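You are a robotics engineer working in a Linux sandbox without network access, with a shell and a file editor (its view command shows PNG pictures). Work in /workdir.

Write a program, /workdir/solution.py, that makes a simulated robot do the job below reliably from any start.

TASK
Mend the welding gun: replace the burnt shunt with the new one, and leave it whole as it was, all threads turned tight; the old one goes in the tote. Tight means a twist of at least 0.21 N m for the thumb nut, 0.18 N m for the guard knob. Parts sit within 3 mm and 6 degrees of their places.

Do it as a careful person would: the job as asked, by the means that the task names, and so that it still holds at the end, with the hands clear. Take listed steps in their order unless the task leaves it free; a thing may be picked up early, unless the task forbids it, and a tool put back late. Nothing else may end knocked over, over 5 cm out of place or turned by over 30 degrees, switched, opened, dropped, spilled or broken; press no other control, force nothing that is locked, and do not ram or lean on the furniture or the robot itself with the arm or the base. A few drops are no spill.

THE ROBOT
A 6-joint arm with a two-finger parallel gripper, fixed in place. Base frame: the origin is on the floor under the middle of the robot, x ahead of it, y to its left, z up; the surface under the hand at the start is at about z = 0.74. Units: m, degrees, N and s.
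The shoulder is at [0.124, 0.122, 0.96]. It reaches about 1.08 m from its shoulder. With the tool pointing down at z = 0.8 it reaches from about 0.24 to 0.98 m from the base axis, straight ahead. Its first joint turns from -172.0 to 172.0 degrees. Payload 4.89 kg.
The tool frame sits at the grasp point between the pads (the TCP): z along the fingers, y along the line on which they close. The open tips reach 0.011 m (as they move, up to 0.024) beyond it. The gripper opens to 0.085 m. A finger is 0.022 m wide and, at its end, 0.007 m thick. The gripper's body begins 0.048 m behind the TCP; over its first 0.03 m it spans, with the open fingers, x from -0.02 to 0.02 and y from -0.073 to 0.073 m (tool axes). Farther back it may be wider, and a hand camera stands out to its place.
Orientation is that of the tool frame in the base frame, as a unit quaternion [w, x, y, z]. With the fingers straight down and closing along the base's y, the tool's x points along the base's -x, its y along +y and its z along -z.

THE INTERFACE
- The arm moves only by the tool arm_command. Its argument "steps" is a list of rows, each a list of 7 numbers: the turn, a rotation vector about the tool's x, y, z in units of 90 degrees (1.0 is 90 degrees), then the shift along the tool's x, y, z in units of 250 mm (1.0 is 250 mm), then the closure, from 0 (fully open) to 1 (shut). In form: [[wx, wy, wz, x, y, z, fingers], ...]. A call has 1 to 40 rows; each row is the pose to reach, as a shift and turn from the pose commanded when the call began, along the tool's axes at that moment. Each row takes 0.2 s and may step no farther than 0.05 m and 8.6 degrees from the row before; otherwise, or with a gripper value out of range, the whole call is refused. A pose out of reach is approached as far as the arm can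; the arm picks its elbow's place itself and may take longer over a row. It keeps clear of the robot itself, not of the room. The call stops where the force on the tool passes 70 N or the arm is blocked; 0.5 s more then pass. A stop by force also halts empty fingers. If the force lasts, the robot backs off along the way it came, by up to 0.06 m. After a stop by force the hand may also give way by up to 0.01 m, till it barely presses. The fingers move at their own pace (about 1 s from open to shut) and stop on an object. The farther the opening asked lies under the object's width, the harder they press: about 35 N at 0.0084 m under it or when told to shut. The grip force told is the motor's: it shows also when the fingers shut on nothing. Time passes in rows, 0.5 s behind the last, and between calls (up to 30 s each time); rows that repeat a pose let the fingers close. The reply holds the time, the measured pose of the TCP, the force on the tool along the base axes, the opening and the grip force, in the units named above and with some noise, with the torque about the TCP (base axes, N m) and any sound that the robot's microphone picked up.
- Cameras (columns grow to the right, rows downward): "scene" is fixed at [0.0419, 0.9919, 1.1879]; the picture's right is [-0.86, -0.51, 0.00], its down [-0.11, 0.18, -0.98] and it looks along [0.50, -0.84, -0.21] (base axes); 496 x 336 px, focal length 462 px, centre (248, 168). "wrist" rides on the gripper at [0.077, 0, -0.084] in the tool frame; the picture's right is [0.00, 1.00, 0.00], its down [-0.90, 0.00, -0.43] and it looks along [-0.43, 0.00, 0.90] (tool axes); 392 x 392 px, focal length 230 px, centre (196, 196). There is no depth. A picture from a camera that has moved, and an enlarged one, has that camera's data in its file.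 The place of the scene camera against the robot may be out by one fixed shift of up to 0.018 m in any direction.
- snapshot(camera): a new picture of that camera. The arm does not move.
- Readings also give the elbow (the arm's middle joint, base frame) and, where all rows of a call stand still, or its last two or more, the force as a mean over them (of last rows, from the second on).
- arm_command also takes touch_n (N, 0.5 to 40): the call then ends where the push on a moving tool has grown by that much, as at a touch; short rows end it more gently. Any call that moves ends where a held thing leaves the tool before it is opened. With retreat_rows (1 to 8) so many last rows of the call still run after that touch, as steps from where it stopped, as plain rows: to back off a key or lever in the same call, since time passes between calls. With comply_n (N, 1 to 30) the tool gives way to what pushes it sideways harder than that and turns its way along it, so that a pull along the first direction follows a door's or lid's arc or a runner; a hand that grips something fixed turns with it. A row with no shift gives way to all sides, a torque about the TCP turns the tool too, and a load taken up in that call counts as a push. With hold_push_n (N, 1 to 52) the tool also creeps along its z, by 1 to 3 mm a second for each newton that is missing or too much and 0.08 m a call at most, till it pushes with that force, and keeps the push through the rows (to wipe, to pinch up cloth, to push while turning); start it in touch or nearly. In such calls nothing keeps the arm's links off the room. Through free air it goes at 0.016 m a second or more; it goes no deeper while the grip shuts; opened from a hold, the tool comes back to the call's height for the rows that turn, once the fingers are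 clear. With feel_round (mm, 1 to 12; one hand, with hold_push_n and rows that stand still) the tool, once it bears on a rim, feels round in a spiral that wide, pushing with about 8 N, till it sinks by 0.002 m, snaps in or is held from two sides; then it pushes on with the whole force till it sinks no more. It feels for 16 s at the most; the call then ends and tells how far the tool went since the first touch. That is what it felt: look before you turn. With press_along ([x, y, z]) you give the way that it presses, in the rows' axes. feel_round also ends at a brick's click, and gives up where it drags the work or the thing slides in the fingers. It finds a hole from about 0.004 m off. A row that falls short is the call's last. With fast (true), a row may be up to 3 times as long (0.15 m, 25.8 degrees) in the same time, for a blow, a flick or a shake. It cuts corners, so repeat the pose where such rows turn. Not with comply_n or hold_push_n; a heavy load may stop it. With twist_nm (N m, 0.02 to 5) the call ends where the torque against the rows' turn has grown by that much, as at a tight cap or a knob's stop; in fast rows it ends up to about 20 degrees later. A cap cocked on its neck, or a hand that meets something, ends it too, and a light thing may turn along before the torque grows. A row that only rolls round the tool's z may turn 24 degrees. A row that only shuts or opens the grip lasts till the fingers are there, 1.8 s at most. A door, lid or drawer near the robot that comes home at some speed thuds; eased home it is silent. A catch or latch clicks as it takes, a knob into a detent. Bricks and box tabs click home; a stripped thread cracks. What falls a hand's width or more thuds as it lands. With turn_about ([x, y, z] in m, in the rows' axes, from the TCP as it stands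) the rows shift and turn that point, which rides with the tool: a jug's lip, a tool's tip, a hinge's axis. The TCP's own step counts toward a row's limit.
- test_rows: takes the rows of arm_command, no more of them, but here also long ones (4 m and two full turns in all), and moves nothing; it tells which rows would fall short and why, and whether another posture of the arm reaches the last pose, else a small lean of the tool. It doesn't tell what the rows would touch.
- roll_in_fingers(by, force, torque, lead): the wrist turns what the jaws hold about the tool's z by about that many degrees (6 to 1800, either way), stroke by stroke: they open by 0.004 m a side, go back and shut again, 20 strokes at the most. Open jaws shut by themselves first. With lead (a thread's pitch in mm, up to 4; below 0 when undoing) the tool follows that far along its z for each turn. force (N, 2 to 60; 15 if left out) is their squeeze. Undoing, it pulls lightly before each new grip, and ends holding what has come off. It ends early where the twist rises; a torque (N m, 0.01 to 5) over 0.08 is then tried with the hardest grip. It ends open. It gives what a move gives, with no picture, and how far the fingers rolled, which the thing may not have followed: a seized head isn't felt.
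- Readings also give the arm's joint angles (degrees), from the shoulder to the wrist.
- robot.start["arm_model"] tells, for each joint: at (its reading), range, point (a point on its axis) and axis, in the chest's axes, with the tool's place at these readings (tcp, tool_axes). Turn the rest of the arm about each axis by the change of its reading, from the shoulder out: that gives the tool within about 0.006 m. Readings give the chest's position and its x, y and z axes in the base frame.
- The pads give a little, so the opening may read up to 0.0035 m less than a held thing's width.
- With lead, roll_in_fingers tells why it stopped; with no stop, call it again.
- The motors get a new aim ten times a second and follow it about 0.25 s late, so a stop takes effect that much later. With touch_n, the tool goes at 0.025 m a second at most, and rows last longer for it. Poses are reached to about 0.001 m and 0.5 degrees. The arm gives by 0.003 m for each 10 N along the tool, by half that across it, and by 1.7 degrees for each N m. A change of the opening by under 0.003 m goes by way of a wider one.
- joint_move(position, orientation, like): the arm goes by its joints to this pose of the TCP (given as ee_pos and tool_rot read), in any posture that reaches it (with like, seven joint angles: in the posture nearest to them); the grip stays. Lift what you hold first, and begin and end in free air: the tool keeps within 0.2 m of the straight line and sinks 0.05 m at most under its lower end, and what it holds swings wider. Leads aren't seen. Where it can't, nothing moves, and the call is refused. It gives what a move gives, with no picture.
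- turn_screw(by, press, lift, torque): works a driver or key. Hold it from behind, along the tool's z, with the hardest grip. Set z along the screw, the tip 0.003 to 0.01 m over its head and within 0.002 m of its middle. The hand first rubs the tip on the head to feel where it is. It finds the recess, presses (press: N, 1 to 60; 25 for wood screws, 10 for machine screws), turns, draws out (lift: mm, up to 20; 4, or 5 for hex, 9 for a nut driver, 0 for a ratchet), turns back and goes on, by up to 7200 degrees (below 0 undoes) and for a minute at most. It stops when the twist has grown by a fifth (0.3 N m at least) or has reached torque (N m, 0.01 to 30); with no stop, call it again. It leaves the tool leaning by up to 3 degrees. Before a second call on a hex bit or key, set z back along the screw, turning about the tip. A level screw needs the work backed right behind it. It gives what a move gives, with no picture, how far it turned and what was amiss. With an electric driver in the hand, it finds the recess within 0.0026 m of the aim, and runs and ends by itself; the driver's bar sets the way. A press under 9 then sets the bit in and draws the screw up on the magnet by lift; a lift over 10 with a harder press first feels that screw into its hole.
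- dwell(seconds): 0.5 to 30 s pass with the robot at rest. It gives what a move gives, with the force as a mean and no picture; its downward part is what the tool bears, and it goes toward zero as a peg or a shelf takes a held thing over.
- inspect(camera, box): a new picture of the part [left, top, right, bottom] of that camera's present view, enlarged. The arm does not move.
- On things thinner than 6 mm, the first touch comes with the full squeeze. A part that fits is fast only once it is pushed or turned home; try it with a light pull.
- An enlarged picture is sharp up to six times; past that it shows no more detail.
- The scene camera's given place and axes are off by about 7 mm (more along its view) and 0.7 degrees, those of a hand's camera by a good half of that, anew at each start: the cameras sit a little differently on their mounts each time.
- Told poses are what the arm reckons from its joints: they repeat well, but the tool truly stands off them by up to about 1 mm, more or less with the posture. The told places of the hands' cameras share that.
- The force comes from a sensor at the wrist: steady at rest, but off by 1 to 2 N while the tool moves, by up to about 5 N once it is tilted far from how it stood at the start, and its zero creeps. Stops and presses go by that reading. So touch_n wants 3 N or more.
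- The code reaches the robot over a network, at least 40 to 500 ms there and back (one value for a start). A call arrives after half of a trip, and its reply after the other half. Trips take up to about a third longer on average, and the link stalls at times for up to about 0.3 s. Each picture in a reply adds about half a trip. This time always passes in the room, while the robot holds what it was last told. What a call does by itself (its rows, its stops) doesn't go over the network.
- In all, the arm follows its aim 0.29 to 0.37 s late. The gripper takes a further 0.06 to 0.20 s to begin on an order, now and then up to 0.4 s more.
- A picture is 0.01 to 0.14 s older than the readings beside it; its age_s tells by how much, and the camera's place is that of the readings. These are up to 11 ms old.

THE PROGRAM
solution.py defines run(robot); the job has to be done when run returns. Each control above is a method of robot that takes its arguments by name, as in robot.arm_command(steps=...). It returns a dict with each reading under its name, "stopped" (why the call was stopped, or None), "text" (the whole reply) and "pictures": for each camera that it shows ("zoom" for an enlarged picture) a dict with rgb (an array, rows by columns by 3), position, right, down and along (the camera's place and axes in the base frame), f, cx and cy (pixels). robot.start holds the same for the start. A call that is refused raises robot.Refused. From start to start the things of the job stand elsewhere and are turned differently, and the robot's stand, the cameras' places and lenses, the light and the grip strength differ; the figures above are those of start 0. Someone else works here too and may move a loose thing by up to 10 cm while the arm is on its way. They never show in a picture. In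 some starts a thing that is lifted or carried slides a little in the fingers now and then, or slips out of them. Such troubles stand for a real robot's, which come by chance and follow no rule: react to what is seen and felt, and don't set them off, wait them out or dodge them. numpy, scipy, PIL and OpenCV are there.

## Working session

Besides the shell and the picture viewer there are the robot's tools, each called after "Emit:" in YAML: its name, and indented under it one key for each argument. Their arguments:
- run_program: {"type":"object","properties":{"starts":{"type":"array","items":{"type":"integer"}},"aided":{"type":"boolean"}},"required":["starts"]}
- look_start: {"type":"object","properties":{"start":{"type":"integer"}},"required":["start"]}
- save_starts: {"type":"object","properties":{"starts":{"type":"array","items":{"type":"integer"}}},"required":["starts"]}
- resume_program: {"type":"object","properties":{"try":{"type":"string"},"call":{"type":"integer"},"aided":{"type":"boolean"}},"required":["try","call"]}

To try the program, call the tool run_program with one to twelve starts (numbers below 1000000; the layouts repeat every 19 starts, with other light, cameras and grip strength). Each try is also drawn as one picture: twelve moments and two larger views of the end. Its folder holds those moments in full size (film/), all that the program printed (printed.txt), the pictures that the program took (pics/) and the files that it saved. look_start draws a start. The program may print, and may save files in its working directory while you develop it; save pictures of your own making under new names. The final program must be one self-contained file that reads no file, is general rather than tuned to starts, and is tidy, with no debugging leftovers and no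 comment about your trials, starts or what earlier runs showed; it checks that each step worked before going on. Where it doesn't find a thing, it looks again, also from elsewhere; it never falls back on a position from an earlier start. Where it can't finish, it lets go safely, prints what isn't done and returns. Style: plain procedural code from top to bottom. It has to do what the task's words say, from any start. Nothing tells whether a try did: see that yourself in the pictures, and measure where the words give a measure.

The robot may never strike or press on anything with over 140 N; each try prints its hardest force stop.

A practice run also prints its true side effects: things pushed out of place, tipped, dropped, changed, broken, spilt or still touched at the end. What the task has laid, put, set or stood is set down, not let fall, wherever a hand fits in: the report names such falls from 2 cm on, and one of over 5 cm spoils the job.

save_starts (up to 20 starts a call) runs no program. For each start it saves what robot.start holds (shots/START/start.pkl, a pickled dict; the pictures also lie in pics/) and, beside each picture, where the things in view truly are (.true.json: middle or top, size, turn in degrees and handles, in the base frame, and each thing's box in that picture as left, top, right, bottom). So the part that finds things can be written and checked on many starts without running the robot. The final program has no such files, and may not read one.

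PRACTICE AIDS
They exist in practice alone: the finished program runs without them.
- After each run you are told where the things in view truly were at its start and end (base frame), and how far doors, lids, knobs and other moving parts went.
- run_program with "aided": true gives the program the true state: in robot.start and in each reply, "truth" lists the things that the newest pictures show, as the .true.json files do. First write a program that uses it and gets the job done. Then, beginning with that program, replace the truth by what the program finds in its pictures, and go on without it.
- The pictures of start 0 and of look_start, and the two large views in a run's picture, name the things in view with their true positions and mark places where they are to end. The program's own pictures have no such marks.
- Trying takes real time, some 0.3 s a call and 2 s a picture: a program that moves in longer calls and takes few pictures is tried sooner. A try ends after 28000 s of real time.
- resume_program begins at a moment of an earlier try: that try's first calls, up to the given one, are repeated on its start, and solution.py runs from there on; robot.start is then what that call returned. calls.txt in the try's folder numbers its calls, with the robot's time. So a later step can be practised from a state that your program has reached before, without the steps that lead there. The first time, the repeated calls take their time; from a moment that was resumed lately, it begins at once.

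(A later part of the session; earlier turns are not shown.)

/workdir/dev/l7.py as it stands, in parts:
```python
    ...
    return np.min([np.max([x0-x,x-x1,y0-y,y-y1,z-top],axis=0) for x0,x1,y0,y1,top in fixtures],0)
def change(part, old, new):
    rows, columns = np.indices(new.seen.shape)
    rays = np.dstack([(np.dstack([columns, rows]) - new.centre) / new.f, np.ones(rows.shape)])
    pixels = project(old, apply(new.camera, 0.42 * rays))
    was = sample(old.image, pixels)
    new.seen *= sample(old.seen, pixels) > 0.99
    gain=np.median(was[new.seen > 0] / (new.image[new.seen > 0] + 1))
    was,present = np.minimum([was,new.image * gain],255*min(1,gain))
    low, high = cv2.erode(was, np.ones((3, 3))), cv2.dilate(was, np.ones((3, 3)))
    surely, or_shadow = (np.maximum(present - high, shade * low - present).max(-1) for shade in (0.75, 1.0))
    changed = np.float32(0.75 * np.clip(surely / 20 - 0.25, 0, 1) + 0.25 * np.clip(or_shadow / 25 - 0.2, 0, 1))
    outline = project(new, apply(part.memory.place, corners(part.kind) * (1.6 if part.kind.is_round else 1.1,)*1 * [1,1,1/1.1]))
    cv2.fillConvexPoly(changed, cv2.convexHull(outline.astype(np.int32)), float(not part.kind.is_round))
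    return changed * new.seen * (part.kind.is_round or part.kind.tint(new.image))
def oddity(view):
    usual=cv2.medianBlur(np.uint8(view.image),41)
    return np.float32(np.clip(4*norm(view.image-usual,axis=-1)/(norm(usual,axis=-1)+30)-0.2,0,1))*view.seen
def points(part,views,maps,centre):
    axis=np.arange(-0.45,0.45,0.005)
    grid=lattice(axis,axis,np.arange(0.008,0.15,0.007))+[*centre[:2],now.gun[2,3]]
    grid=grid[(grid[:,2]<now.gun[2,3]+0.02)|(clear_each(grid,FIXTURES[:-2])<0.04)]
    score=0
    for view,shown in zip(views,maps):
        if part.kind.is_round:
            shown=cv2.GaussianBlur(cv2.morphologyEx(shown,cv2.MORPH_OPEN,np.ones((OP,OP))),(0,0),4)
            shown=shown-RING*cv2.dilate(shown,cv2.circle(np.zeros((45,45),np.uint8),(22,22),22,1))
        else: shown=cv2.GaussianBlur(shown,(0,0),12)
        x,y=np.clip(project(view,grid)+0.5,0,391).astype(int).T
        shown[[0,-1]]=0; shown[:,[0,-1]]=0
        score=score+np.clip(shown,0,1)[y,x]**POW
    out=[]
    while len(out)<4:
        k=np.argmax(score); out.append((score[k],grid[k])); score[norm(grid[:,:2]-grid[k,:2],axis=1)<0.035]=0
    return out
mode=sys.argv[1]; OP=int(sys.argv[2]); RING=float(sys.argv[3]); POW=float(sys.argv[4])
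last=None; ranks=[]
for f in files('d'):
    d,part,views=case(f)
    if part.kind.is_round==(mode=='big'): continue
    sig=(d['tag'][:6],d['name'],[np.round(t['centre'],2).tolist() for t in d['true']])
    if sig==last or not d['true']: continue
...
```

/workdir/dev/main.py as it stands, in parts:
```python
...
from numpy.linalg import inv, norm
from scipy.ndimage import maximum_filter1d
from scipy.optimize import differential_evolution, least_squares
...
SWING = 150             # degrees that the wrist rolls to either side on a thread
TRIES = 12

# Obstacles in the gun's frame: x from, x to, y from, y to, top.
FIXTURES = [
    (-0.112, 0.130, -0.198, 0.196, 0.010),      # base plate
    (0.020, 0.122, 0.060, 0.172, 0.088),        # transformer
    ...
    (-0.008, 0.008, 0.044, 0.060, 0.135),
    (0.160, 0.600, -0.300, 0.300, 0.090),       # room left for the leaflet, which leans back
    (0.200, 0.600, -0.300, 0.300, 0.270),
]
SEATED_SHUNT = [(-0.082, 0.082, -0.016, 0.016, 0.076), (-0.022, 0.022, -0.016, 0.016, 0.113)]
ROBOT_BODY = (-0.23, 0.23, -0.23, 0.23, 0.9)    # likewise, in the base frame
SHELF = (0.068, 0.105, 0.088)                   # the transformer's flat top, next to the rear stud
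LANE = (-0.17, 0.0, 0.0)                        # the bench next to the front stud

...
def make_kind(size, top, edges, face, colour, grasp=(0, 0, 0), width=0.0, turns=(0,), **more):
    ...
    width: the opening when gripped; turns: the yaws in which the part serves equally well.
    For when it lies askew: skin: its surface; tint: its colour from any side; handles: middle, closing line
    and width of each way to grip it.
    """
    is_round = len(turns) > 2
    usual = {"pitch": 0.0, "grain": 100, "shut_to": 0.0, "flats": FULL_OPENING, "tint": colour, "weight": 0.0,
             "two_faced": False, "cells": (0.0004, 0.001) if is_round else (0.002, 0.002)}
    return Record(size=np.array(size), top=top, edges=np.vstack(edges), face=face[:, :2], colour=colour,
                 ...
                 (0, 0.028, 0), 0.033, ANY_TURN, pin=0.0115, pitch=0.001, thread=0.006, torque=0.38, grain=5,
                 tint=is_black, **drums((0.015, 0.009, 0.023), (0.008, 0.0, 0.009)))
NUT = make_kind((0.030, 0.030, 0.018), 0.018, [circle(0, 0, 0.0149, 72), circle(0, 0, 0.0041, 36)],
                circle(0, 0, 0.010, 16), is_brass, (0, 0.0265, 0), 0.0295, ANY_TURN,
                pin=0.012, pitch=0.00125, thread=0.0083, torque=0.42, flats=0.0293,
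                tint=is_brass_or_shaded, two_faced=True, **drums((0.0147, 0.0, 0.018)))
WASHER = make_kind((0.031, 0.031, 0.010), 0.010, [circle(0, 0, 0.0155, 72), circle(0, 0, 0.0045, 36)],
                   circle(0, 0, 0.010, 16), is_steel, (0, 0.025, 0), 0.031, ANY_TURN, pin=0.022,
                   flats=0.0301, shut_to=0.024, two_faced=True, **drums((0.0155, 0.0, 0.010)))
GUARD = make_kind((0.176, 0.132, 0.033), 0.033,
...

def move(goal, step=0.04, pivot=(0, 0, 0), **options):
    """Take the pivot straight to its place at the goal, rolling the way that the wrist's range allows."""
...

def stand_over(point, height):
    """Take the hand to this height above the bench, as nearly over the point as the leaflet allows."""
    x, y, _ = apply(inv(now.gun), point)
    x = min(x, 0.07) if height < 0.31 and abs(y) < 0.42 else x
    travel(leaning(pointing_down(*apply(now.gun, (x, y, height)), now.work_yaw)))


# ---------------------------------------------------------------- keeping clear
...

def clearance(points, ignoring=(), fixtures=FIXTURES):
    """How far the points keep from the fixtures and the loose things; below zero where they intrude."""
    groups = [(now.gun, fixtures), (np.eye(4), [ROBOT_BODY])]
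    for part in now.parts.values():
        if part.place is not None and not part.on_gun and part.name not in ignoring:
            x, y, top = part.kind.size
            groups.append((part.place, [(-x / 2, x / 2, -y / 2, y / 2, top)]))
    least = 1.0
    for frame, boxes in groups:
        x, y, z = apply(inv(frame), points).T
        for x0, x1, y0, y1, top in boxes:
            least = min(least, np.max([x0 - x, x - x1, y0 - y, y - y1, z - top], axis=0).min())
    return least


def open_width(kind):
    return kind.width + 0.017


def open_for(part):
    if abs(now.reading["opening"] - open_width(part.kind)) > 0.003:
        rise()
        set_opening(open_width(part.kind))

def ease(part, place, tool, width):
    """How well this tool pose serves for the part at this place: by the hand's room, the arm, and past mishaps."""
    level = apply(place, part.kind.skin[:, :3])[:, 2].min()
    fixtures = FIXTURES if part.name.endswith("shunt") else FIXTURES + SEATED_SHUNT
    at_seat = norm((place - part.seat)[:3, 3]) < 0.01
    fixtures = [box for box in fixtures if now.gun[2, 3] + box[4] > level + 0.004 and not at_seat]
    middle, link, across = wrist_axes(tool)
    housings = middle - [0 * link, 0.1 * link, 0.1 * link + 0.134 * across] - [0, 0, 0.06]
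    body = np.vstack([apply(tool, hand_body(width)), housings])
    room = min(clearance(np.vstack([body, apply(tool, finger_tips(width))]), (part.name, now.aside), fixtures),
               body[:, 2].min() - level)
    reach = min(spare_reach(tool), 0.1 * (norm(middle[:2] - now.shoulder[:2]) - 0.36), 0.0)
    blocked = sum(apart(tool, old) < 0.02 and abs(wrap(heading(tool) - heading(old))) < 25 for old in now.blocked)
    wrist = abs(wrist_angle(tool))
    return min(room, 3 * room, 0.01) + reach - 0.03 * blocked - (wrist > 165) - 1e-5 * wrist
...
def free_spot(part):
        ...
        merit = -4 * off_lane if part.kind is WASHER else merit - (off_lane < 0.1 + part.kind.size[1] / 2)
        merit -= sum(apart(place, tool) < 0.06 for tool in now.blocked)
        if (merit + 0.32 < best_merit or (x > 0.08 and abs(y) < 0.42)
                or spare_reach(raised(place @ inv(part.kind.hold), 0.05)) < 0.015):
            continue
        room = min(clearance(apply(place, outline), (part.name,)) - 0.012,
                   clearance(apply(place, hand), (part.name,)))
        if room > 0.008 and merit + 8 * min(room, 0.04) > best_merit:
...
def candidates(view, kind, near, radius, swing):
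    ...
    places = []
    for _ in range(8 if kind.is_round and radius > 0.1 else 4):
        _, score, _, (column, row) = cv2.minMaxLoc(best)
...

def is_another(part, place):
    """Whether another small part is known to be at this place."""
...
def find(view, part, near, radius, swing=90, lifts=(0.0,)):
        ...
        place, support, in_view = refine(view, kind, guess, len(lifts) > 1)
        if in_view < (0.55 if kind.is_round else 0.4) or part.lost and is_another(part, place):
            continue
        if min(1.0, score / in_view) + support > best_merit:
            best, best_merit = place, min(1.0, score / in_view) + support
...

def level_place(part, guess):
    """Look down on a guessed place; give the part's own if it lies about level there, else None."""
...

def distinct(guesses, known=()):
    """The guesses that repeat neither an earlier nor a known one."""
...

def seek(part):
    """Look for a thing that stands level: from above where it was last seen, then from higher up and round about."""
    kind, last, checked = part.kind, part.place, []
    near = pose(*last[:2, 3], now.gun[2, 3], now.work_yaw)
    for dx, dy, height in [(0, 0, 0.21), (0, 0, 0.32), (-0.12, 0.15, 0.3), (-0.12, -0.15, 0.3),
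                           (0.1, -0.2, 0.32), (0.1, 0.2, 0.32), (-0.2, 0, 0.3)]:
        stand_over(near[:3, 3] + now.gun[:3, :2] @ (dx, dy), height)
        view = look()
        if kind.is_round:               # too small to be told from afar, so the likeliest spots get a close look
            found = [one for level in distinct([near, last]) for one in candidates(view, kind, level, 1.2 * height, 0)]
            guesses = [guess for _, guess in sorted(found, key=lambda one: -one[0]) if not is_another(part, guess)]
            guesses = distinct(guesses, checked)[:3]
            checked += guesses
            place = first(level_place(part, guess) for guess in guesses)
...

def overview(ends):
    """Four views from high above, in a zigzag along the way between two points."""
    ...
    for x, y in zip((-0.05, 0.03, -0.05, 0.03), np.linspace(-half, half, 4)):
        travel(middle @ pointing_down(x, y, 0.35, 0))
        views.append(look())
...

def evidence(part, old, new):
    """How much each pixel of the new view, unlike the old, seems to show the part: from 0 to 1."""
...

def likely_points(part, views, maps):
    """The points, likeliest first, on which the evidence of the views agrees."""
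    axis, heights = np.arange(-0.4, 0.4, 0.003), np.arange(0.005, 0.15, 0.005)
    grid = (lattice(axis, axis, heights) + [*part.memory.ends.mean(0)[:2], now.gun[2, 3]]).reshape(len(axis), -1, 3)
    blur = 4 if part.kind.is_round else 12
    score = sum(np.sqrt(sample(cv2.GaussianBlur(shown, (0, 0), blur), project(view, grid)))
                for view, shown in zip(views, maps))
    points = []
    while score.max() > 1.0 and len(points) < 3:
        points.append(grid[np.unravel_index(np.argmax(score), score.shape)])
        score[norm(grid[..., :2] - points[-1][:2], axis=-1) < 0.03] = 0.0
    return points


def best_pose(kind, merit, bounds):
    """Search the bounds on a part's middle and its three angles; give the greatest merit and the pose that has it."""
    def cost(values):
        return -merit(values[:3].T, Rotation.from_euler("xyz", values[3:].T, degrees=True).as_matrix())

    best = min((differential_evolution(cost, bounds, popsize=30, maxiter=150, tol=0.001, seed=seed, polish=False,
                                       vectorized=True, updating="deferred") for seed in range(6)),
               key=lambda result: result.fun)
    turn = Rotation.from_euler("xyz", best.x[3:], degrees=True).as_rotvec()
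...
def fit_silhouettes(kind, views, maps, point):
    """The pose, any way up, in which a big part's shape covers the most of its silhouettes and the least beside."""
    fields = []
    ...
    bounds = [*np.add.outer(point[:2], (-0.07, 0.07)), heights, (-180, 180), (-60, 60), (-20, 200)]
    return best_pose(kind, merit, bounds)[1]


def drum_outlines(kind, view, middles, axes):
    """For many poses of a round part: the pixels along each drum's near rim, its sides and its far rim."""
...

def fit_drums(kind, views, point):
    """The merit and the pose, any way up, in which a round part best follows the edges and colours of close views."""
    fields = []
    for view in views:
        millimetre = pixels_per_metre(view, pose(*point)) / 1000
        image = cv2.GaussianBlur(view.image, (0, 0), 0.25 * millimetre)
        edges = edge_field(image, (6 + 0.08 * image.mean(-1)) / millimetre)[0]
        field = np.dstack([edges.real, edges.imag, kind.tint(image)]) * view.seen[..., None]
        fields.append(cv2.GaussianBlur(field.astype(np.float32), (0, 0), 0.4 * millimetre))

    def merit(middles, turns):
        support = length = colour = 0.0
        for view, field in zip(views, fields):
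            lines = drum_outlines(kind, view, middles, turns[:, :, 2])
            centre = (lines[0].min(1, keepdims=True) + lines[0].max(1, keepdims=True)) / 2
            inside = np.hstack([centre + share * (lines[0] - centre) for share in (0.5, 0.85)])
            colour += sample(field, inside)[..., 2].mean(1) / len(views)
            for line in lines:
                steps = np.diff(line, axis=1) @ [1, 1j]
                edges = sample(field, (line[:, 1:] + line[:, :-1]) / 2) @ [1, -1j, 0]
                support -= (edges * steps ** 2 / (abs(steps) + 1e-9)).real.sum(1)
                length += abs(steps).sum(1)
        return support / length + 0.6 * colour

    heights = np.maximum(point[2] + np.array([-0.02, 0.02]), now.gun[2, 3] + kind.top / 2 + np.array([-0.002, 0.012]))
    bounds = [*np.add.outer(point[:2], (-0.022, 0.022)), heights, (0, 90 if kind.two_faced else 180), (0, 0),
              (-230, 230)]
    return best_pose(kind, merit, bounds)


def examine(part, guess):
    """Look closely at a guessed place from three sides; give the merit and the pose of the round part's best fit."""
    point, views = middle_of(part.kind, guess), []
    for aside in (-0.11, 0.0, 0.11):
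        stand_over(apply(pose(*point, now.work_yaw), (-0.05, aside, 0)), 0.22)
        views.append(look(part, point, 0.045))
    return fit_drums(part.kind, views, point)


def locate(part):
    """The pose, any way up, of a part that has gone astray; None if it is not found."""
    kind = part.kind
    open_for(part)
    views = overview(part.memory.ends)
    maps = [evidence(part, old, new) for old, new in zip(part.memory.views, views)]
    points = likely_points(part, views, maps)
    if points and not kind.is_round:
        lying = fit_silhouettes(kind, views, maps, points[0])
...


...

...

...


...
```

```bash
cd /workdir/dev; cp main.py main_v4.py; cat > e1.py <<'EOF'
from ed import Ed
e = Ed()
e.rep("from scipy.ndimage import maximum_filter1d", "from scipy.ndimage import map_coordinates, maximum_filter1d")
e.rep("TRIES = 12\n", "TRIES = 12\nPATIENCE = 1500         # seconds after which a step is not begun anew\n")
e.rep("FIXTURES = [\n", "GUN = [\n")
e.rep("""    (0.160, 0.600, -0.300, 0.300, 0.090),       # room left for the leaflet, which leans back
    (0.200, 0.600, -0.300, 0.300, 0.270),
]
""", """]
LEAFLET = [(0.16, 0.6, -0.3, 0.3, 0.09), (0.2, 0.6, -0.3, 0.3, 0.27)]       # with room all round; it leans back
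FIXTURES = GUN + LEAFLET
""")
e.rep("""# likewise, in the base frame
""", """# likewise, in the base frame
CRAMPED = (0.28, 0.5)                           # half axes of the oval round the shoulder where the arm is hemmed in
""")
e.func("drums", '''
def drum_met(rows, points, steps):
    """The number, from 1, of the first drum met (or 0) in stepping from each point toward an eye.

    The eye is far off toward x; the result has a row for each of its elevations, from -90 to 90 degrees by 3.
    """
    sights = np.array([turned(about_y=-elevation)[:3, 0] for elevation in range(-90, 91, 3)])
    x, y, z = np.moveaxis(points[:, None] + steps[:, None] * sights[:, None, None], -1, 0)
    met = sum(number * ((np.hypot(x, y) < radius - 1e-4) & (z > bottom + 1e-4) & (z < top - 1e-4))
              for number, (radius, bottom, top) in enumerate(rows, 1))
    return np.take_along_axis(met, np.argmax(met > 0, -1)[..., None], -1)[..., 0]


def drums(rows, holes, shades):
    """The body of a round part, from rows of radius, bottom and top; the first is the one to grip.

    holes: radius and height of each; shades: whether the air and each drum show the part's tint (1) or not (-1).
    Its looks are short lines (middle and span) along its rims and sides, and colour probes on either side of them.
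    """
    rims = [(radius, z) for radius, *ends in rows for z in ends]
    lines = np.array([[x, y, z, -2 * np.pi * y / int(1500 * radius), 2 * np.pi * x / int(1500 * radius), 0]
                      for radius, z in rims + holes for x, y in circle(0, 0, radius, int(1500 * radius))[:, :2]]
                     + [[0, y, z, 0, 0, (top - bottom) / 3] for radius, bottom, top in rows
                        for y in (radius, -radius) for z in np.linspace(bottom, top, 7)[1::2]])
    probes = np.array([[x, y, z] for radius, bottom, top in rows for grown in (-0.003, 0.003)
                       for x, y in circle(0, 0, radius + grown, 12)[:, :2]
                       for z in (bottom - 0.7 * grown, top + 0.7 * grown)])
    shade = np.array(shades)[drum_met(rows, probes, np.arange(0.04, -0.04, -0.0005))]
    radius, bottom, top = rows[0]
    across = [((0, 0, (bottom + top) / 2), pose(yaw=yaw)[:3, 0], 2 * radius) for yaw in range(0, 180, 15)]
    return {"lines": lines, "in_sight": drum_met(rows, lines[:, :3], np.arange(0.0005, 0.04, 0.0005)) == 0,
            "probes": probes, "shares": shade / (shade[:, None] == shade[..., None]).sum(-1),
            "skin": np.array([(x, y, z) for size, z in rims for x, y in circle(0, 0, size, 12)[:, :2]]),
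            "handles": [*across, ((0, 0, top / 2), (0, 0, 1), top)]}
''')
e.rep("""    For when it lies askew: skin: its surface; tint: its colour from any side; handles: middle, closing line
    and width of each way to grip it.
""", """    For when it lies askew: skin: its surface; tint: its colour from any side; likeness: the least merit of a fit
    that shows it; handles: middle, closing line and width of each way to grip it.
""")
e.rep("""             "two_faced": False, "cells\"""", """             "likeness": 0.4, "two_faced": False, "cells\"""")
e.rep("""                 tint=is_black, **drums((0.015, 0.009, 0.023), (0.008, 0.0, 0.009)))""",
      """                 tint=is_black, likeness=0.58,
                 **drums([(0.015, 0.009, 0.023), (0.008, 0.0, 0.009)], [(0.0033, 0.0)], (-1, 1, -1)))""")
e.rep("""                pin=0.012, pitch=0.00125, thread=0.0083, torque=0.42, flats=0.0293,
                tint=is_brass_or_shaded, two_faced=True, **drums((0.0147, 0.0, 0.018)))""",
      """                pin=0.012, pitch=0.00125, thread=0.0083, torque=0.42, flats=0.0293,
                tint=is_brass_or_shaded, likeness=0.74,
                **drums([(0.0147, 0.006, 0.018), (0.008, 0.0, 0.006)], [(0.0041, 0.0), (0.0041, 0.018)], (-1, 1, 1)))""")
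e.rep("""                   flats=0.0301, shut_to=0.024, two_faced=True, **drums((0.0155, 0.0, 0.010)))""",
      """                   flats=0.0301, shut_to=0.024, likeness=0.82, two_faced=True,
                   **drums([(0.0155, 0.0, 0.010)], [(0.0045, 0.0), (0.0045, 0.010)], (0, 1)))""")

# --- keeping out of the cramped zone
e.rep('''def move(goal, step=0.04,''', '''def elbow_room(point):
    """Below 1 in the cramped zone round the robot's own body."""
    return norm((point[:2] - now.shoulder[:2]) / CRAMPED)


def uncramped(tool):
    return pose(*(tool[:2, 3] - now.shoulder[:2]) * max(0.0, 1 / elbow_room(tool[:3, 3]) - 1)) @ tool


def move(goal, step=0.04,''')
e.func("travel", '''
def crossing(start, end):
    """Waypoints between two poses at one height, clear of the leaflet and of the robot, with the hand about upright."""
    upright = [tool if tilt(tool) < 31 else pointing_down(*tool[:3, 3], heading(tool)) for tool in (start, end)]
    clear = [uncramped(pose(*now.gun[:2, 0] * min(0.0, 0.07 - (inv(now.gun) @ tool)[0, 3])) @ tool) for tool in upright]
    halfway = pose(*(clear[0] - clear[1])[:2, 3] / 2) @ clear[1]
    detour = [uncramped(halfway)] if elbow_room(halfway[:3, 3]) < 0.95 else []
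    return [upright[0], clear[0], *detour, clear[1], upright[1], end]


def travel(goal):
    """Go up, across, and gently down to the goal."""
    if apart(now.tool, goal) > 0.01 or abs(wrap(heading(goal) - heading(now.tool))) > 10:
        height = max(carry_height(goal), now.tool[2, 3], goal[2, 3])
        start, end = (raised(tool, height - tool[2, 3]) for tool in (now.tool, goal))
        for waypoint in (start, *crossing(start, end)):
            if norm(within_reach(waypoint) - now.tool) > (0.004 if waypoint is start else 0.02):
                go(waypoint)
    if goal[2, 3] < min(carry_height(), now.tool[2, 3]) - 0.005:
        go(goal, step=0.005, touch_n=8)
    elif norm(within_reach(goal) - now.tool) > 0.003:
        go(goal)
''')
e.func("stand_over", '''
def stand_over(point, height):
    """Take the hand to this height above the bench, as nearly over the point as the leaflet and the robot allow."""
    x, y, _ = apply(inv(now.gun), point)
    x = min(x, 0.07) if height < 0.31 and abs(y) < 0.42 else x
    travel(leaning(uncramped(pointing_down(*apply(now.gun, (x, y, height)), now.work_yaw))))
''')
e.func("clearance", '''
def clearance(points, ignoring=(), fixtures=FIXTURES):
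    """How far each point keeps from the fixtures and the loose things; below zero where it intrudes."""
    groups = [(now.gun, fixtures), (np.eye(4), [ROBOT_BODY])]
    for part in now.parts.values():
        if part.place is not None and not part.on_gun and part.name not in ignoring:
            x, y, top = part.kind.size
            groups.append((part.place, [(-x / 2, x / 2, -y / 2, y / 2, top)]))
    least = 1.0
    for frame, boxes in groups:
        x, y, z = apply(inv(frame), points).T
        for x0, x1, y0, y1, top in boxes:
            least = np.minimum(least, np.max([x0 - x, x - x1, y0 - y, y - y1, z - top], axis=0))
    return least


def fixtures_beside(part, place):
    """Those that stand higher than the foot of the part at this place; a seat has room enough."""
    foot = apply(inv(now.gun) @ place, part.kind.skin[:, :3])[:, 2].min()
    fixtures = FIXTURES if part.name.endswith("shunt") else FIXTURES + SEATED_SHUNT
    return [box for box in fixtures if box[4] > foot + 0.004 and norm((place - part.seat)[:3, 3]) > 0.01]
''')
e.func("ease", '''
def ease(part, place, tool, width):
    """How well this tool pose serves for the part at this place: by the hand's room, the arm, and past mishaps."""
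    middle, link, across = wrist_axes(tool)
    housings = middle - [0 * link, 0.1 * link, 0.1 * link + 0.134 * across] - [0, 0, 0.06]
    body = np.vstack([apply(tool, hand_body(width)), housings])
    hand = np.vstack([body, apply(tool, finger_tips(width))])
    room = min(clearance(hand, (part.name, now.aside), fixtures_beside(part, place)).min(),
               body[:, 2].min() - apply(place, part.kind.skin[:, :3])[:, 2].min())
    reach = min(spare_reach(tool), 0.03 * (elbow_room(middle) - 1.25), 0.0)
    blocked = sum(apart(tool, old) < 0.02 and abs(wrap(heading(tool) - heading(old))) < 25 for old in now.blocked)
    wrist = abs(wrist_angle(tool))
    return min(room, 3 * room, 0.01) + reach - 0.03 * blocked - (wrist > 165) - 1e-5 * wrist
''')
e.rep("""        merit -= sum(apart(place, tool) < 0.06 for tool in now.blocked)
""", """        merit -= sum(apart(place, tool) < 0.06 for tool in now.blocked) + max(0.0, 1.2 - elbow_room(place[:3, 3]))
""")
e.rep("""        room = min(clearance(apply(place, outline), (part.name,)) - 0.012,
                   clearance(apply(place, hand), (part.name,)))""",
      """        room = min(clearance(apply(place, outline), (part.name,)).min() - 0.012,
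                   clearance(apply(place, hand), (part.name,)).min())""")

# --- seeing
e.rep("range(8 if kind.is_round and radius > 0.1 else 4)", "range(4)")
e.func("is_another", "")
e.rep("""        if in_view < (0.55 if kind.is_round else 0.4) or part.lost and is_another(part, place):
            continue
        if min(1.0, score / in_view) + support > best_merit:""",
      """        if in_view >= (0.55 if kind.is_round else 0.4) and min(1.0, score / in_view) + support > best_merit:""")
e.func("level_place", '''
def settled(place):
    """The place made level, and put on a known surface if it is at about that height."""
    levels = now.gun[2, 3] + np.array([0.0] + [box[4] for box in GUN + SEATED_SHUNT])
    level = levels[np.argmin(abs(levels - place[2, 3]))]
    return pose(*place[:2, 3], level if abs(level - place[2, 3]) < 0.004 else place[2, 3], heading(place))


def level_place(part, guess):
    """Look down on a guessed place; give the part's own if it lies about level there, else None."""
    stand_over(apply(pose(*guess[:3, 3], now.work_yaw), (-0.05, 0, 0)), 0.22)
    place = look_closely(part, guess, 0.025, (-0.012, -0.006, 0.0, 0.006, 0.012))
    if place is None or tilt(place) > 15 or place[2, 3] < now.gun[2, 3] - 0.005:
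        return None
    return settled(place) if tilt(place) < (10 if part.kind.is_round else 6) else place
''')
e.func("distinct", "")
e.func("seek", '''
def seek(part):
    """Look for a big thing that stands level: from above its last place, then from higher up and round about."""
    near = pose(*part.place[:2, 3], now.gun[2, 3], now.work_yaw)
    for dx, dy, height in [(0, 0, 0.21), (0, 0, 0.32), (-0.12, 0.15, 0.3), (-0.12, -0.15, 0.3),
                           (0.1, -0.2, 0.32), (0.1, 0.2, 0.32), (-0.2, 0, 0.3)]:
        stand_over(near[:3, 3] + now.gun[:3, :2] @ (dx, dy), height)
        place = find(look(), part, near, 1.2 * height)
        if place is not None:
            part.place, part.lost = place, False
            return True
    return False
''')
e.rep('''def overview(ends):''', '''# ---------------------------------------------------------------- searching for a part that has gone astray

def overview(ends):''')
e.rep("travel(middle @ pointing_down(x, y, 0.35, 0))", "travel(uncramped(middle @ pointing_down(x, y, 0.35, 0)))")
e.func("evidence", '''
def change(part, old, new):
    """How much each pixel of the new view, unlike the old, seems to show the part: from 0 to 1."""
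    kind = part.kind
    rows, columns = np.indices(new.seen.shape)
    rays = np.dstack([(np.dstack([columns, rows]) - new.centre) / new.f, np.ones(rows.shape)])
    pixels = project(old, apply(new.camera, 0.42 * rays))
    was = sample(old.image, pixels)
    new.seen *= sample(old.seen, pixels) > 0.99
    gain = np.median(was[new.seen > 0] / (new.image[new.seen > 0] + 1))
    was, present = np.minimum([was, gain * new.image], 255 * min(1.0, gain))
    low, high = cv2.erode(was, np.ones((3, 3))), cv2.dilate(was, np.ones((3, 3)))
    surely, or_shadow = (np.maximum(present - high, shade * low - present).max(-1) for shade in (0.75, 1.0))
    changed = np.float32(0.75 * np.clip(surely / 20 - 0.25, 0, 1) + 0.25 * np.clip(or_shadow / 25 - 0.2, 0, 1))
    former = project(new, apply(part.memory.place, corners(kind) * (1.6 if kind.is_round else 1.1)))
    cv2.fillConvexPoly(changed, cv2.convexHull(former.astype(np.int32)), float(not kind.is_round))
    return changed * new.seen * (kind.is_round or kind.tint(new.image))


def oddity(part, view):
    """Likewise from one view alone: away from all known things, what stands out or has the part's tint."""
    for x0, x1, y0, y1, top in FIXTURES:
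        hide(view, apply(now.gun, lattice((x0, x1), (y0, y1), (0, top))))
    for other in now.parts.values():
        if other is not part:
            hide(view, apply(other.place, corners(other.kind) + 0.008 * np.sign(corners(other.kind))))
    if not part.kind.is_round:
        return view.seen * part.kind.tint(view.image)
    usual = np.float32(cv2.medianBlur(np.uint8(view.image), 41))
    return view.seen * np.clip(4 * norm(view.image - usual, axis=-1) / (norm(usual, axis=-1) + 30) - 0.2, 0, 1)


def sightings(part):
    """Views, with maps of where they may show the part: along its way, over its likeliest place, and round about."""
    views = overview(part.memory.ends)
    yield views, [change(part, old, new) for old, new in zip(part.memory.views, views)]
    yield views, [oddity(part, view) for view in views]
    round_about = apply(now.gun, [(-0.22, 0, 0), *lattice((0, -0.22), (0.32, -0.32), 0)])
    for centre in (part.place[:3, 3], *round_about):
        views = overview(centre[None])
        yield views, [oddity(part, view) for view in views]
''')
e.func("likely_points", '''
def likely_points(part, views, maps):
    """The points on the bench or the gun, likeliest first, on which the maps agree; a small part is a lone spot."""
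    axis, bench = np.arange(-0.45, 0.45, 0.005), now.gun[2, 3]
    centre = np.mean([view.camera[:2, 3] for view in views], axis=0)
    grid = lattice(axis, axis, np.arange(0.008, 0.15, 0.007)) + [*centre, bench]
    grid = grid[(grid[:, 2] < bench + 0.02) | (clearance(grid, (part.name,), GUN) < 0.04)]
    ring = cv2.circle(np.zeros((45, 45), np.uint8), (22, 22), 22, 1)
    score = 0.0
    for view, shown in zip(views, maps):
        if part.kind.is_round:
            shown = cv2.GaussianBlur(cv2.morphologyEx(shown, cv2.MORPH_OPEN, np.ones((3, 3))), (0, 0), 4)
            shown = np.maximum(shown - 0.7 * cv2.dilate(shown, ring), 0.0)
        else:
            shown = cv2.GaussianBlur(shown, (0, 0), 12)
        score += map_coordinates(shown ** 0.7, project(view, grid).T[::-1], order=1)
    points = []
    while score.max() > 0.8 and len(points) < (4 if part.kind.is_round else 2):
        points.append(grid[np.argmax(score)])
        score[norm(grid[:, :2] - points[-1][:2], axis=1) < 1.1 * part.kind.size[0]] = 0.0
    return points
''')
e.rep('''    """The pose, any way up, in which a big part's shape covers the most of its silhouettes and the least beside."""''',
      '''    """The merit and the pose, any way up, in which a big part covers most of its silhouettes and least beside."""''')
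e.rep("""    return best_pose(kind, merit, bounds)[1]
""", """    covered, lying = best_pose(kind, merit, bounds)
    return covered / (len(views) * norm(kind.skin[:, 3:], axis=1).sum() / 2), lying
""")
e.func("drum_outlines", "")
e.func("fit_drums", '''
def fit_drums(kind, views, point):
    """The merit and the pose, any way up, in which a round part best follows the edges and colours of close views.

    Edges that all run one way count for little, since any straight thing has them.
    """
    fields = []
    for view in views:
        millimetre = pixels_per_metre(view, pose(*point)) / 1000
        image = cv2.GaussianBlur(view.image, (0, 0), 0.25 * millimetre)
        edges = edge_field(image, (6 + 0.08 * image.mean(-1)) / millimetre)[0]
        field = np.float32(np.dstack([edges.real, edges.imag, kind.tint(image)]) * view.seen[..., None])
        fields.append(np.mean([cv2.GaussianBlur(field, (0, 0), blur * millimetre) for blur in (0.4, 1.2)], axis=0))

    def merit(middles, turns):
        axes = turns[:, :, 2]
        feet = (middles - axes * kind.top / 2)[:, None]
        support = length = colour = 0.0
        for view, field in zip(views, fields):
            sight = unit(view.camera[:3, 3] - middles)
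            side = unit(np.cross(axes, sight))
            frames = np.stack([np.cross(side, axes), side, axes], 1)
            row = np.rint(np.degrees(np.arcsin((sight * axes).sum(1))) / 3 + 30).astype(int)
            start, end = (project(view, feet + (kind.lines[:, :3] + share * kind.lines[:, 3:]) @ frames)
                          for share in (-0.5, 0.5))
            spans = (end - start) @ [1, 1j]
            ways, lengths = np.exp(2j * np.angle(spans)), abs(spans) * kind.in_sight[row]
            on_edges = -lengths * (sample(field, (start + end) / 2) @ [1, -1j, 0] * ways).real
            support += on_edges.sum(1) - 0.8 * abs((on_edges * ways).sum(1))
            length += lengths.sum(1) - 0.8 * abs((lengths * ways).sum(1))
            colour += (sample(field, project(view, feet + kind.probes @ frames))[..., 2] * kind.shares[row]).sum(1)
        return support / length + 0.6 * colour / len(views)

    heights = np.maximum(point[2] + np.array([-0.02, 0.02]), now.gun[2, 3] + kind.top / 2 + np.array([-0.002, 0.012]))
    bounds = [*np.add.outer(point[:2], (-0.022, 0.022)), heights, (0, 90 if kind.two_faced else 180), (0, 0),
              (-230, 230)]
    return best_pose(kind, merit, bounds)
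''')
e.func("examine", '''
def is_another(part, middle):
    """Whether another small part is known to be there."""
    gaps = [middle - middle_of(other.kind, other.place) for other in now.parts.values()
            if other.kind.is_round and other is not part]
    return any(norm(gap[:2]) < 0.02 and abs(gap[2]) < 0.009 for gap in gaps)


def examine(part, point):
    """Look closely at a point from three sides; give the merit and the pose of a round part's best fit there."""
    kind, views = part.kind, []
    for station in [(-0.06, -0.11, 0), (0.04, 0, 0), (-0.06, 0.11, 0)]:
        stand_over(apply(pose(*point, now.work_yaw), station), 0.22)
        views.append(look(part, point, 0.055))
    rough = fit_drums(kind, views, point)
    merit, lying = max(rough, fit_drums(kind, views, middle_of(kind, rough[1])), key=lambda fit: fit[0])
    middle = middle_of(kind, lying)
    if lying[2, 2] > 0 and tilt(lying) < 10:
        lying = settled(level_at(kind, middle, now.work_yaw))
    return 0.0 if is_another(part, middle) else merit, lying


def size_up(part, views, maps, point):
    """The merit and the pose of a big part's best fit at this point; where it lies level, a close look settles it."""
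    kind = part.kind
    merit, lying = fit_silhouettes(kind, views, maps, point)
    place = level_place(part, level_at(kind, middle_of(kind, lying), heading(lying)))
    if place is not None and norm(middle_of(kind, place) - middle_of(kind, lying)) < 0.015:
        return 1.0, place
    return merit, lying
''')
e.func("locate", '''
def locate(part):
    """The pose, any way up, of a part that has gone astray; the longer the search, the poorer a fit will do."""
    kind, best, checked = part.kind, 0.0, []
    open_for(part)
    for count, (views, maps) in enumerate(sightings(part)):
        enough = kind.likeness + 0.12 * 0.5 ** count
        former = [middle_of(kind, part.memory.place)] if kind.is_round else []
        for point in likely_points(part, views, maps) + former:
            if best > enough or kind.is_round and any(norm(point - other) < 0.015 for other in checked):
                continue
            checked.append(point)
            merit, lying = examine(part, point) if kind.is_round else size_up(part, views, maps, point)
            if merit > best:
                best, part.place = merit, lying
        if best > enough:
            return part.place
    raise Setback(f"the {part.name} is nowhere to be seen")
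''')

# --- fetching
e.func("fetch", '''
def lift_out(part, height):
    """Lift the held part; where it catches under something, draw it aside toward more room. Tell whether it came."""
    for _ in range(4):
        start = now.tool
        if not move(raised(start, height - start[2, 3]), step=0.004, touch_n=12):
            return True
        move(raised(start, 0.001), step=0.004, touch_n=12)
        lying = start @ now.hold
        points = np.vstack([apply(lying, part.kind.skin[:, :3]), apply(start, finger_tips(now.grip))])
        x, y = max(circle(0, 0, 0.012, 12)[:, :2], key=lambda shift: np.minimum(
            clearance(points + [*shift, 0], (part.name,), fixtures_beside(part, lying)), 0.01).sum())
        move(pose(x, y) @ now.tool, step=0.002, touch_n=8)
    return False


def fetch(part, lying):
    """Try to grip a part that lies askew and to set it on the open bench, as upright as the hand can."""
    kind, spot = part.kind, free_spot(part)
    memory = picture_way(part, lying, spot)
    _, grasp, above, opening = max(askew_grasps(part, lying), key=lambda option: option[0])
    now.blocked.append(grasp)           # should this fail, the hand will come another way
    set_opening(opening)
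    travel(above)
    if lower(grasp):
        move(pose(*0.002 * unit((above - grasp)[:3, 3])) @ now.tool)
    if norm((now.tool - grasp)[:3, 3]) < 0.014:
        set_opening(0.0)
    if 0.003 < now.reading["opening"] < opening - 0.005:
        take_hold(part, inv(now.tool) @ lying)
        span = norm(apply(now.hold, kind.skin[:, :3]), axis=1).max()        # it may swing down this far
        if lift_out(part, now.gun[2, 3] + CARRY_HEIGHT + span):
            now.blocked.pop()
            part.memory, now.hold = memory, most_upright(kind, now.hold, now.grip)[1]
            set_down(part, spot, span / 2, SIDEWAYS)
            return
        now.held = None
    set_opening(opening)
    move(above @ inv(grasp) @ now.tool, step=0.005, touch_n=15)
''')
e.func("recover", '''
def recover(part):
    """Find a part that has gone astray, and see to it that it stands level where the hand can take it."""
    for _ in range(3):
        lying = locate(part)
        part.on_gun = lying[2, 2] > 0 and is_on_stud(part, lying)
        if part.on_gun or is_at_hand(part, lying):
            part.place, part.lost = pose(*lying[:3, 3], heading(lying)), False
            return
        fetch(part, lying)
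    raise Setback(f"the {part.name} does not stand level yet")
''')
e.rep("just_seen = not part.on_gun and seek(part)", "just_seen = not (part.on_gun or kind.is_round) and seek(part)")
e.func("persist", '''
def persist(action, *arguments):
    """Carry out one step, beginning anew from above after a setback."""
    deadline = now.reading["time_s"] + PATIENCE
    for attempt in range(TRIES):
        try:
            if attempt and now.gun is not None:
                rise()
            return action(*arguments)
        except Setback as why:
            if attempt == TRIES - 1 or now.reading["time_s"] > deadline:
                raise
            print(f"Trying again: {why}.")
''')
e.save()
EOF
python e1.py && python -c "
import time; t=time.time()
import main as M, numpy as np
print(time.time()-t, M.KNOB.shares.shape, M.KNOB.shares.sum(1)[:3], M.WASHER.shares.sum(1)[:3], M.NUT.in_sight.shape)"; awk 'length>120' main.py; wc -l main.py; ls /tmp/F0.txt
```

```text
0.6738426685333252 (61, 96) [5.55111512e-17 5.55111512e-17 5.55111512e-17] [1. 1. 1.] (61, 92)
1557 main.py
/tmp/F0.txt
```

```bash
cd /workdir/dev; cat > t1.py <<'EOF'
from ds import *
import sys,time
TT='036s19_00 036s19_07 036s19_08 036s19_10 036s20_03 036s20_04 036s20_07 036s22_00 036s22_20 036s22_23 036s23_00 036s25_01 036s26_01 036s27_00 036s28_05 036s28_08 036s29_00 036s29_17 036s30_00 036s30_06'.split()
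tags=TT if sys.argv[1]=='T' else [l.split()[0] for l in sorted(open('/tmp/F0.txt'),key=lambda l:l.split()[2],reverse=True)][:20]
for tag in tags:
    d,part,views=case(f'/tmp/set/e_{tag}.pkl'); kind=part.kind; t0=time.time()
    r=fit_drums(kind,views,d['point']); m,p=max(r,fit_drums(kind,views,middle_of(kind,r[1])),key=lambda f:f[0])
    mid=middle_of(kind,p); t=min(d['true'],key=lambda t:norm(mid-t['centre'])) if d['true'] else dict(centre=mid*0)
    print(tag,d['name'],'%.2f %.2f'%(r[0],m),'err',np.round((mid-t['centre'])*1e3),'tilt %.0f'%np.degrees(np.arccos(p[2,2])),t.get('tilt'),'%.1fs'%(time.time()-t0),flush=True)
EOF
export OMP_NUM_THREADS=1 OPENBLAS_NUM_THREADS=1; (timeout 560 python t1.py T > /tmp/t1T.txt &  timeout 560 python t1.py F > /tmp/t1F.txt; wait); cat /tmp/t1T.txt /tmp/t1F.txt
```

```text
036s19_00 front nut 1.12 1.12 err [ 0. -1. -0.] tilt 180 180 4.7s
036s19_07 knob 0.77 0.78 err [ 1. -1. -1.] tilt 91 90 6.9s
036s19_08 knob 0.73 0.73 err [ 1. -1. -1.] tilt 90 90 7.0s
036s19_10 front nut 1.15 1.15 err [-1. -1. -1.] tilt 41 42 7.9s
036s20_03 front nut 1.05 1.05 err [-1.  0. -1.] tilt 90 90 7.3s
036s20_04 front washer 1.07 1.07 err [-1. -0. -1.] tilt 88 90 5.4s
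036s20_07 front washer 0.78 0.99 err [-1. -1. -1.] tilt 90 90 6.1s
036s22_00 knob 0.72 0.72 err [-1. -0. -1.] tilt 90 90 7.1s
036s22_20 front washer 1.15 1.15 err [-0. -0. -2.] tilt 89 90 6.5s
036s22_23 front washer 1.17 1.17 err [-0. -0. -2.] tilt 90 90 6.6s
036s23_00 knob 0.75 0.75 err [-1. -0. -0.] tilt 91 90 7.5s
036s25_01 knob 0.83 0.83 err [ 0. -1.  1.] tilt 178 180 5.9s
036s26_01 knob 0.78 0.78 err [ 1.  1. -1.] tilt 56 47 7.9s
036s27_00 front nut 1.13 1.13 err [ 0. -0. -0.] tilt 180 180 5.1s
036s28_05 knob 0.87 0.87 err [ 0. -1.  1.] tilt 178 180 5.7s
036s28_08 knob 0.82 0.82 err [ 1. -1.  1.] tilt 176 180 7.2s
036s29_00 knob 0.73 0.73 err [-0. -0.  0.] tilt 89 90 7.7s
036s29_17 knob 0.52 0.72 err [-1. -0.  0.] tilt 87 90 7.4s
036s30_00 front nut 1.07 1.07 err [ 1.  1. -0.] tilt 91 90 8.4s
036s30_06 knob 0.88 0.88 err [0. 1. 0.] tilt 179 180 6.3s
036s20_06 front washer 0.79 0.79 err [148. 406.  73.] tilt 62 90 9.2s
036s20_15 front washer 0.78 0.78 err [63. -2. 17.] tilt 62 0 8.0s
036s20_05 front washer 0.79 0.80 err [32.  2. 52.] tilt 62 0 7.8s
036s19_59 front nut 0.57 0.57 err [-134.  -37.  -33.] tilt 70 0 7.3s
036s19_43 front nut 0.55 0.55 err [124.  84.  53.] tilt 69 180 7.4s
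036s26_06 front nut 0.88 1.03 err [ 1. -0.  0.] tilt 178 180 7.8s
036s19_60 front nut 0.52 0.52 err [-131.  -38.  -40.] tilt 86 0 8.8s
036s19_45 front nut 0.40 0.50 err [122.  81.  56.] tilt 71 180 7.9s
036s19_23 front nut 0.83 1.09 err [-0. -1. -1.] tilt 178 180 8.1s
036s20_00 front nut 0.43 0.46 err [ 11.  22. -51.] tilt 67 0 11.8s
036s28_02 front nut 0.39 0.45 err [-23.  40. -28.] tilt 67 0 8.3s
036s19_61 front nut 0.57 0.85 err [ 0. -1. -1.] tilt 2 0 8.1s
036s19_19 front nut 0.78 1.04 err [ 0. -0. -1.] tilt 174 180 6.4s
036s26_37 front nut 0.48 0.78 err [195. 279.  86.] tilt 3 180 7.8s
036s26_41 front nut 0.66 0.88 err [ 1.  0. -0.] tilt 1 0 6.8s
036s27_46 front nut 0.48 0.48 err [ 146. -115.    3.] tilt 58 179 9.0s
036s25_07 knob 0.25 0.25 err [334. 156.  61.] tilt 69 180 10.1s
036s19_13 front nut 0.36 0.42 err [ 130. -149.   36.] tilt 72 42 10.2s
036s21_02 knob 0.27 0.27 err [231. 362.  57.] tilt 60 90 10.9s
036s27_16 front nut 0.46 0.48 err [ 142. -112.    5.] tilt 56 180 9.5s
```

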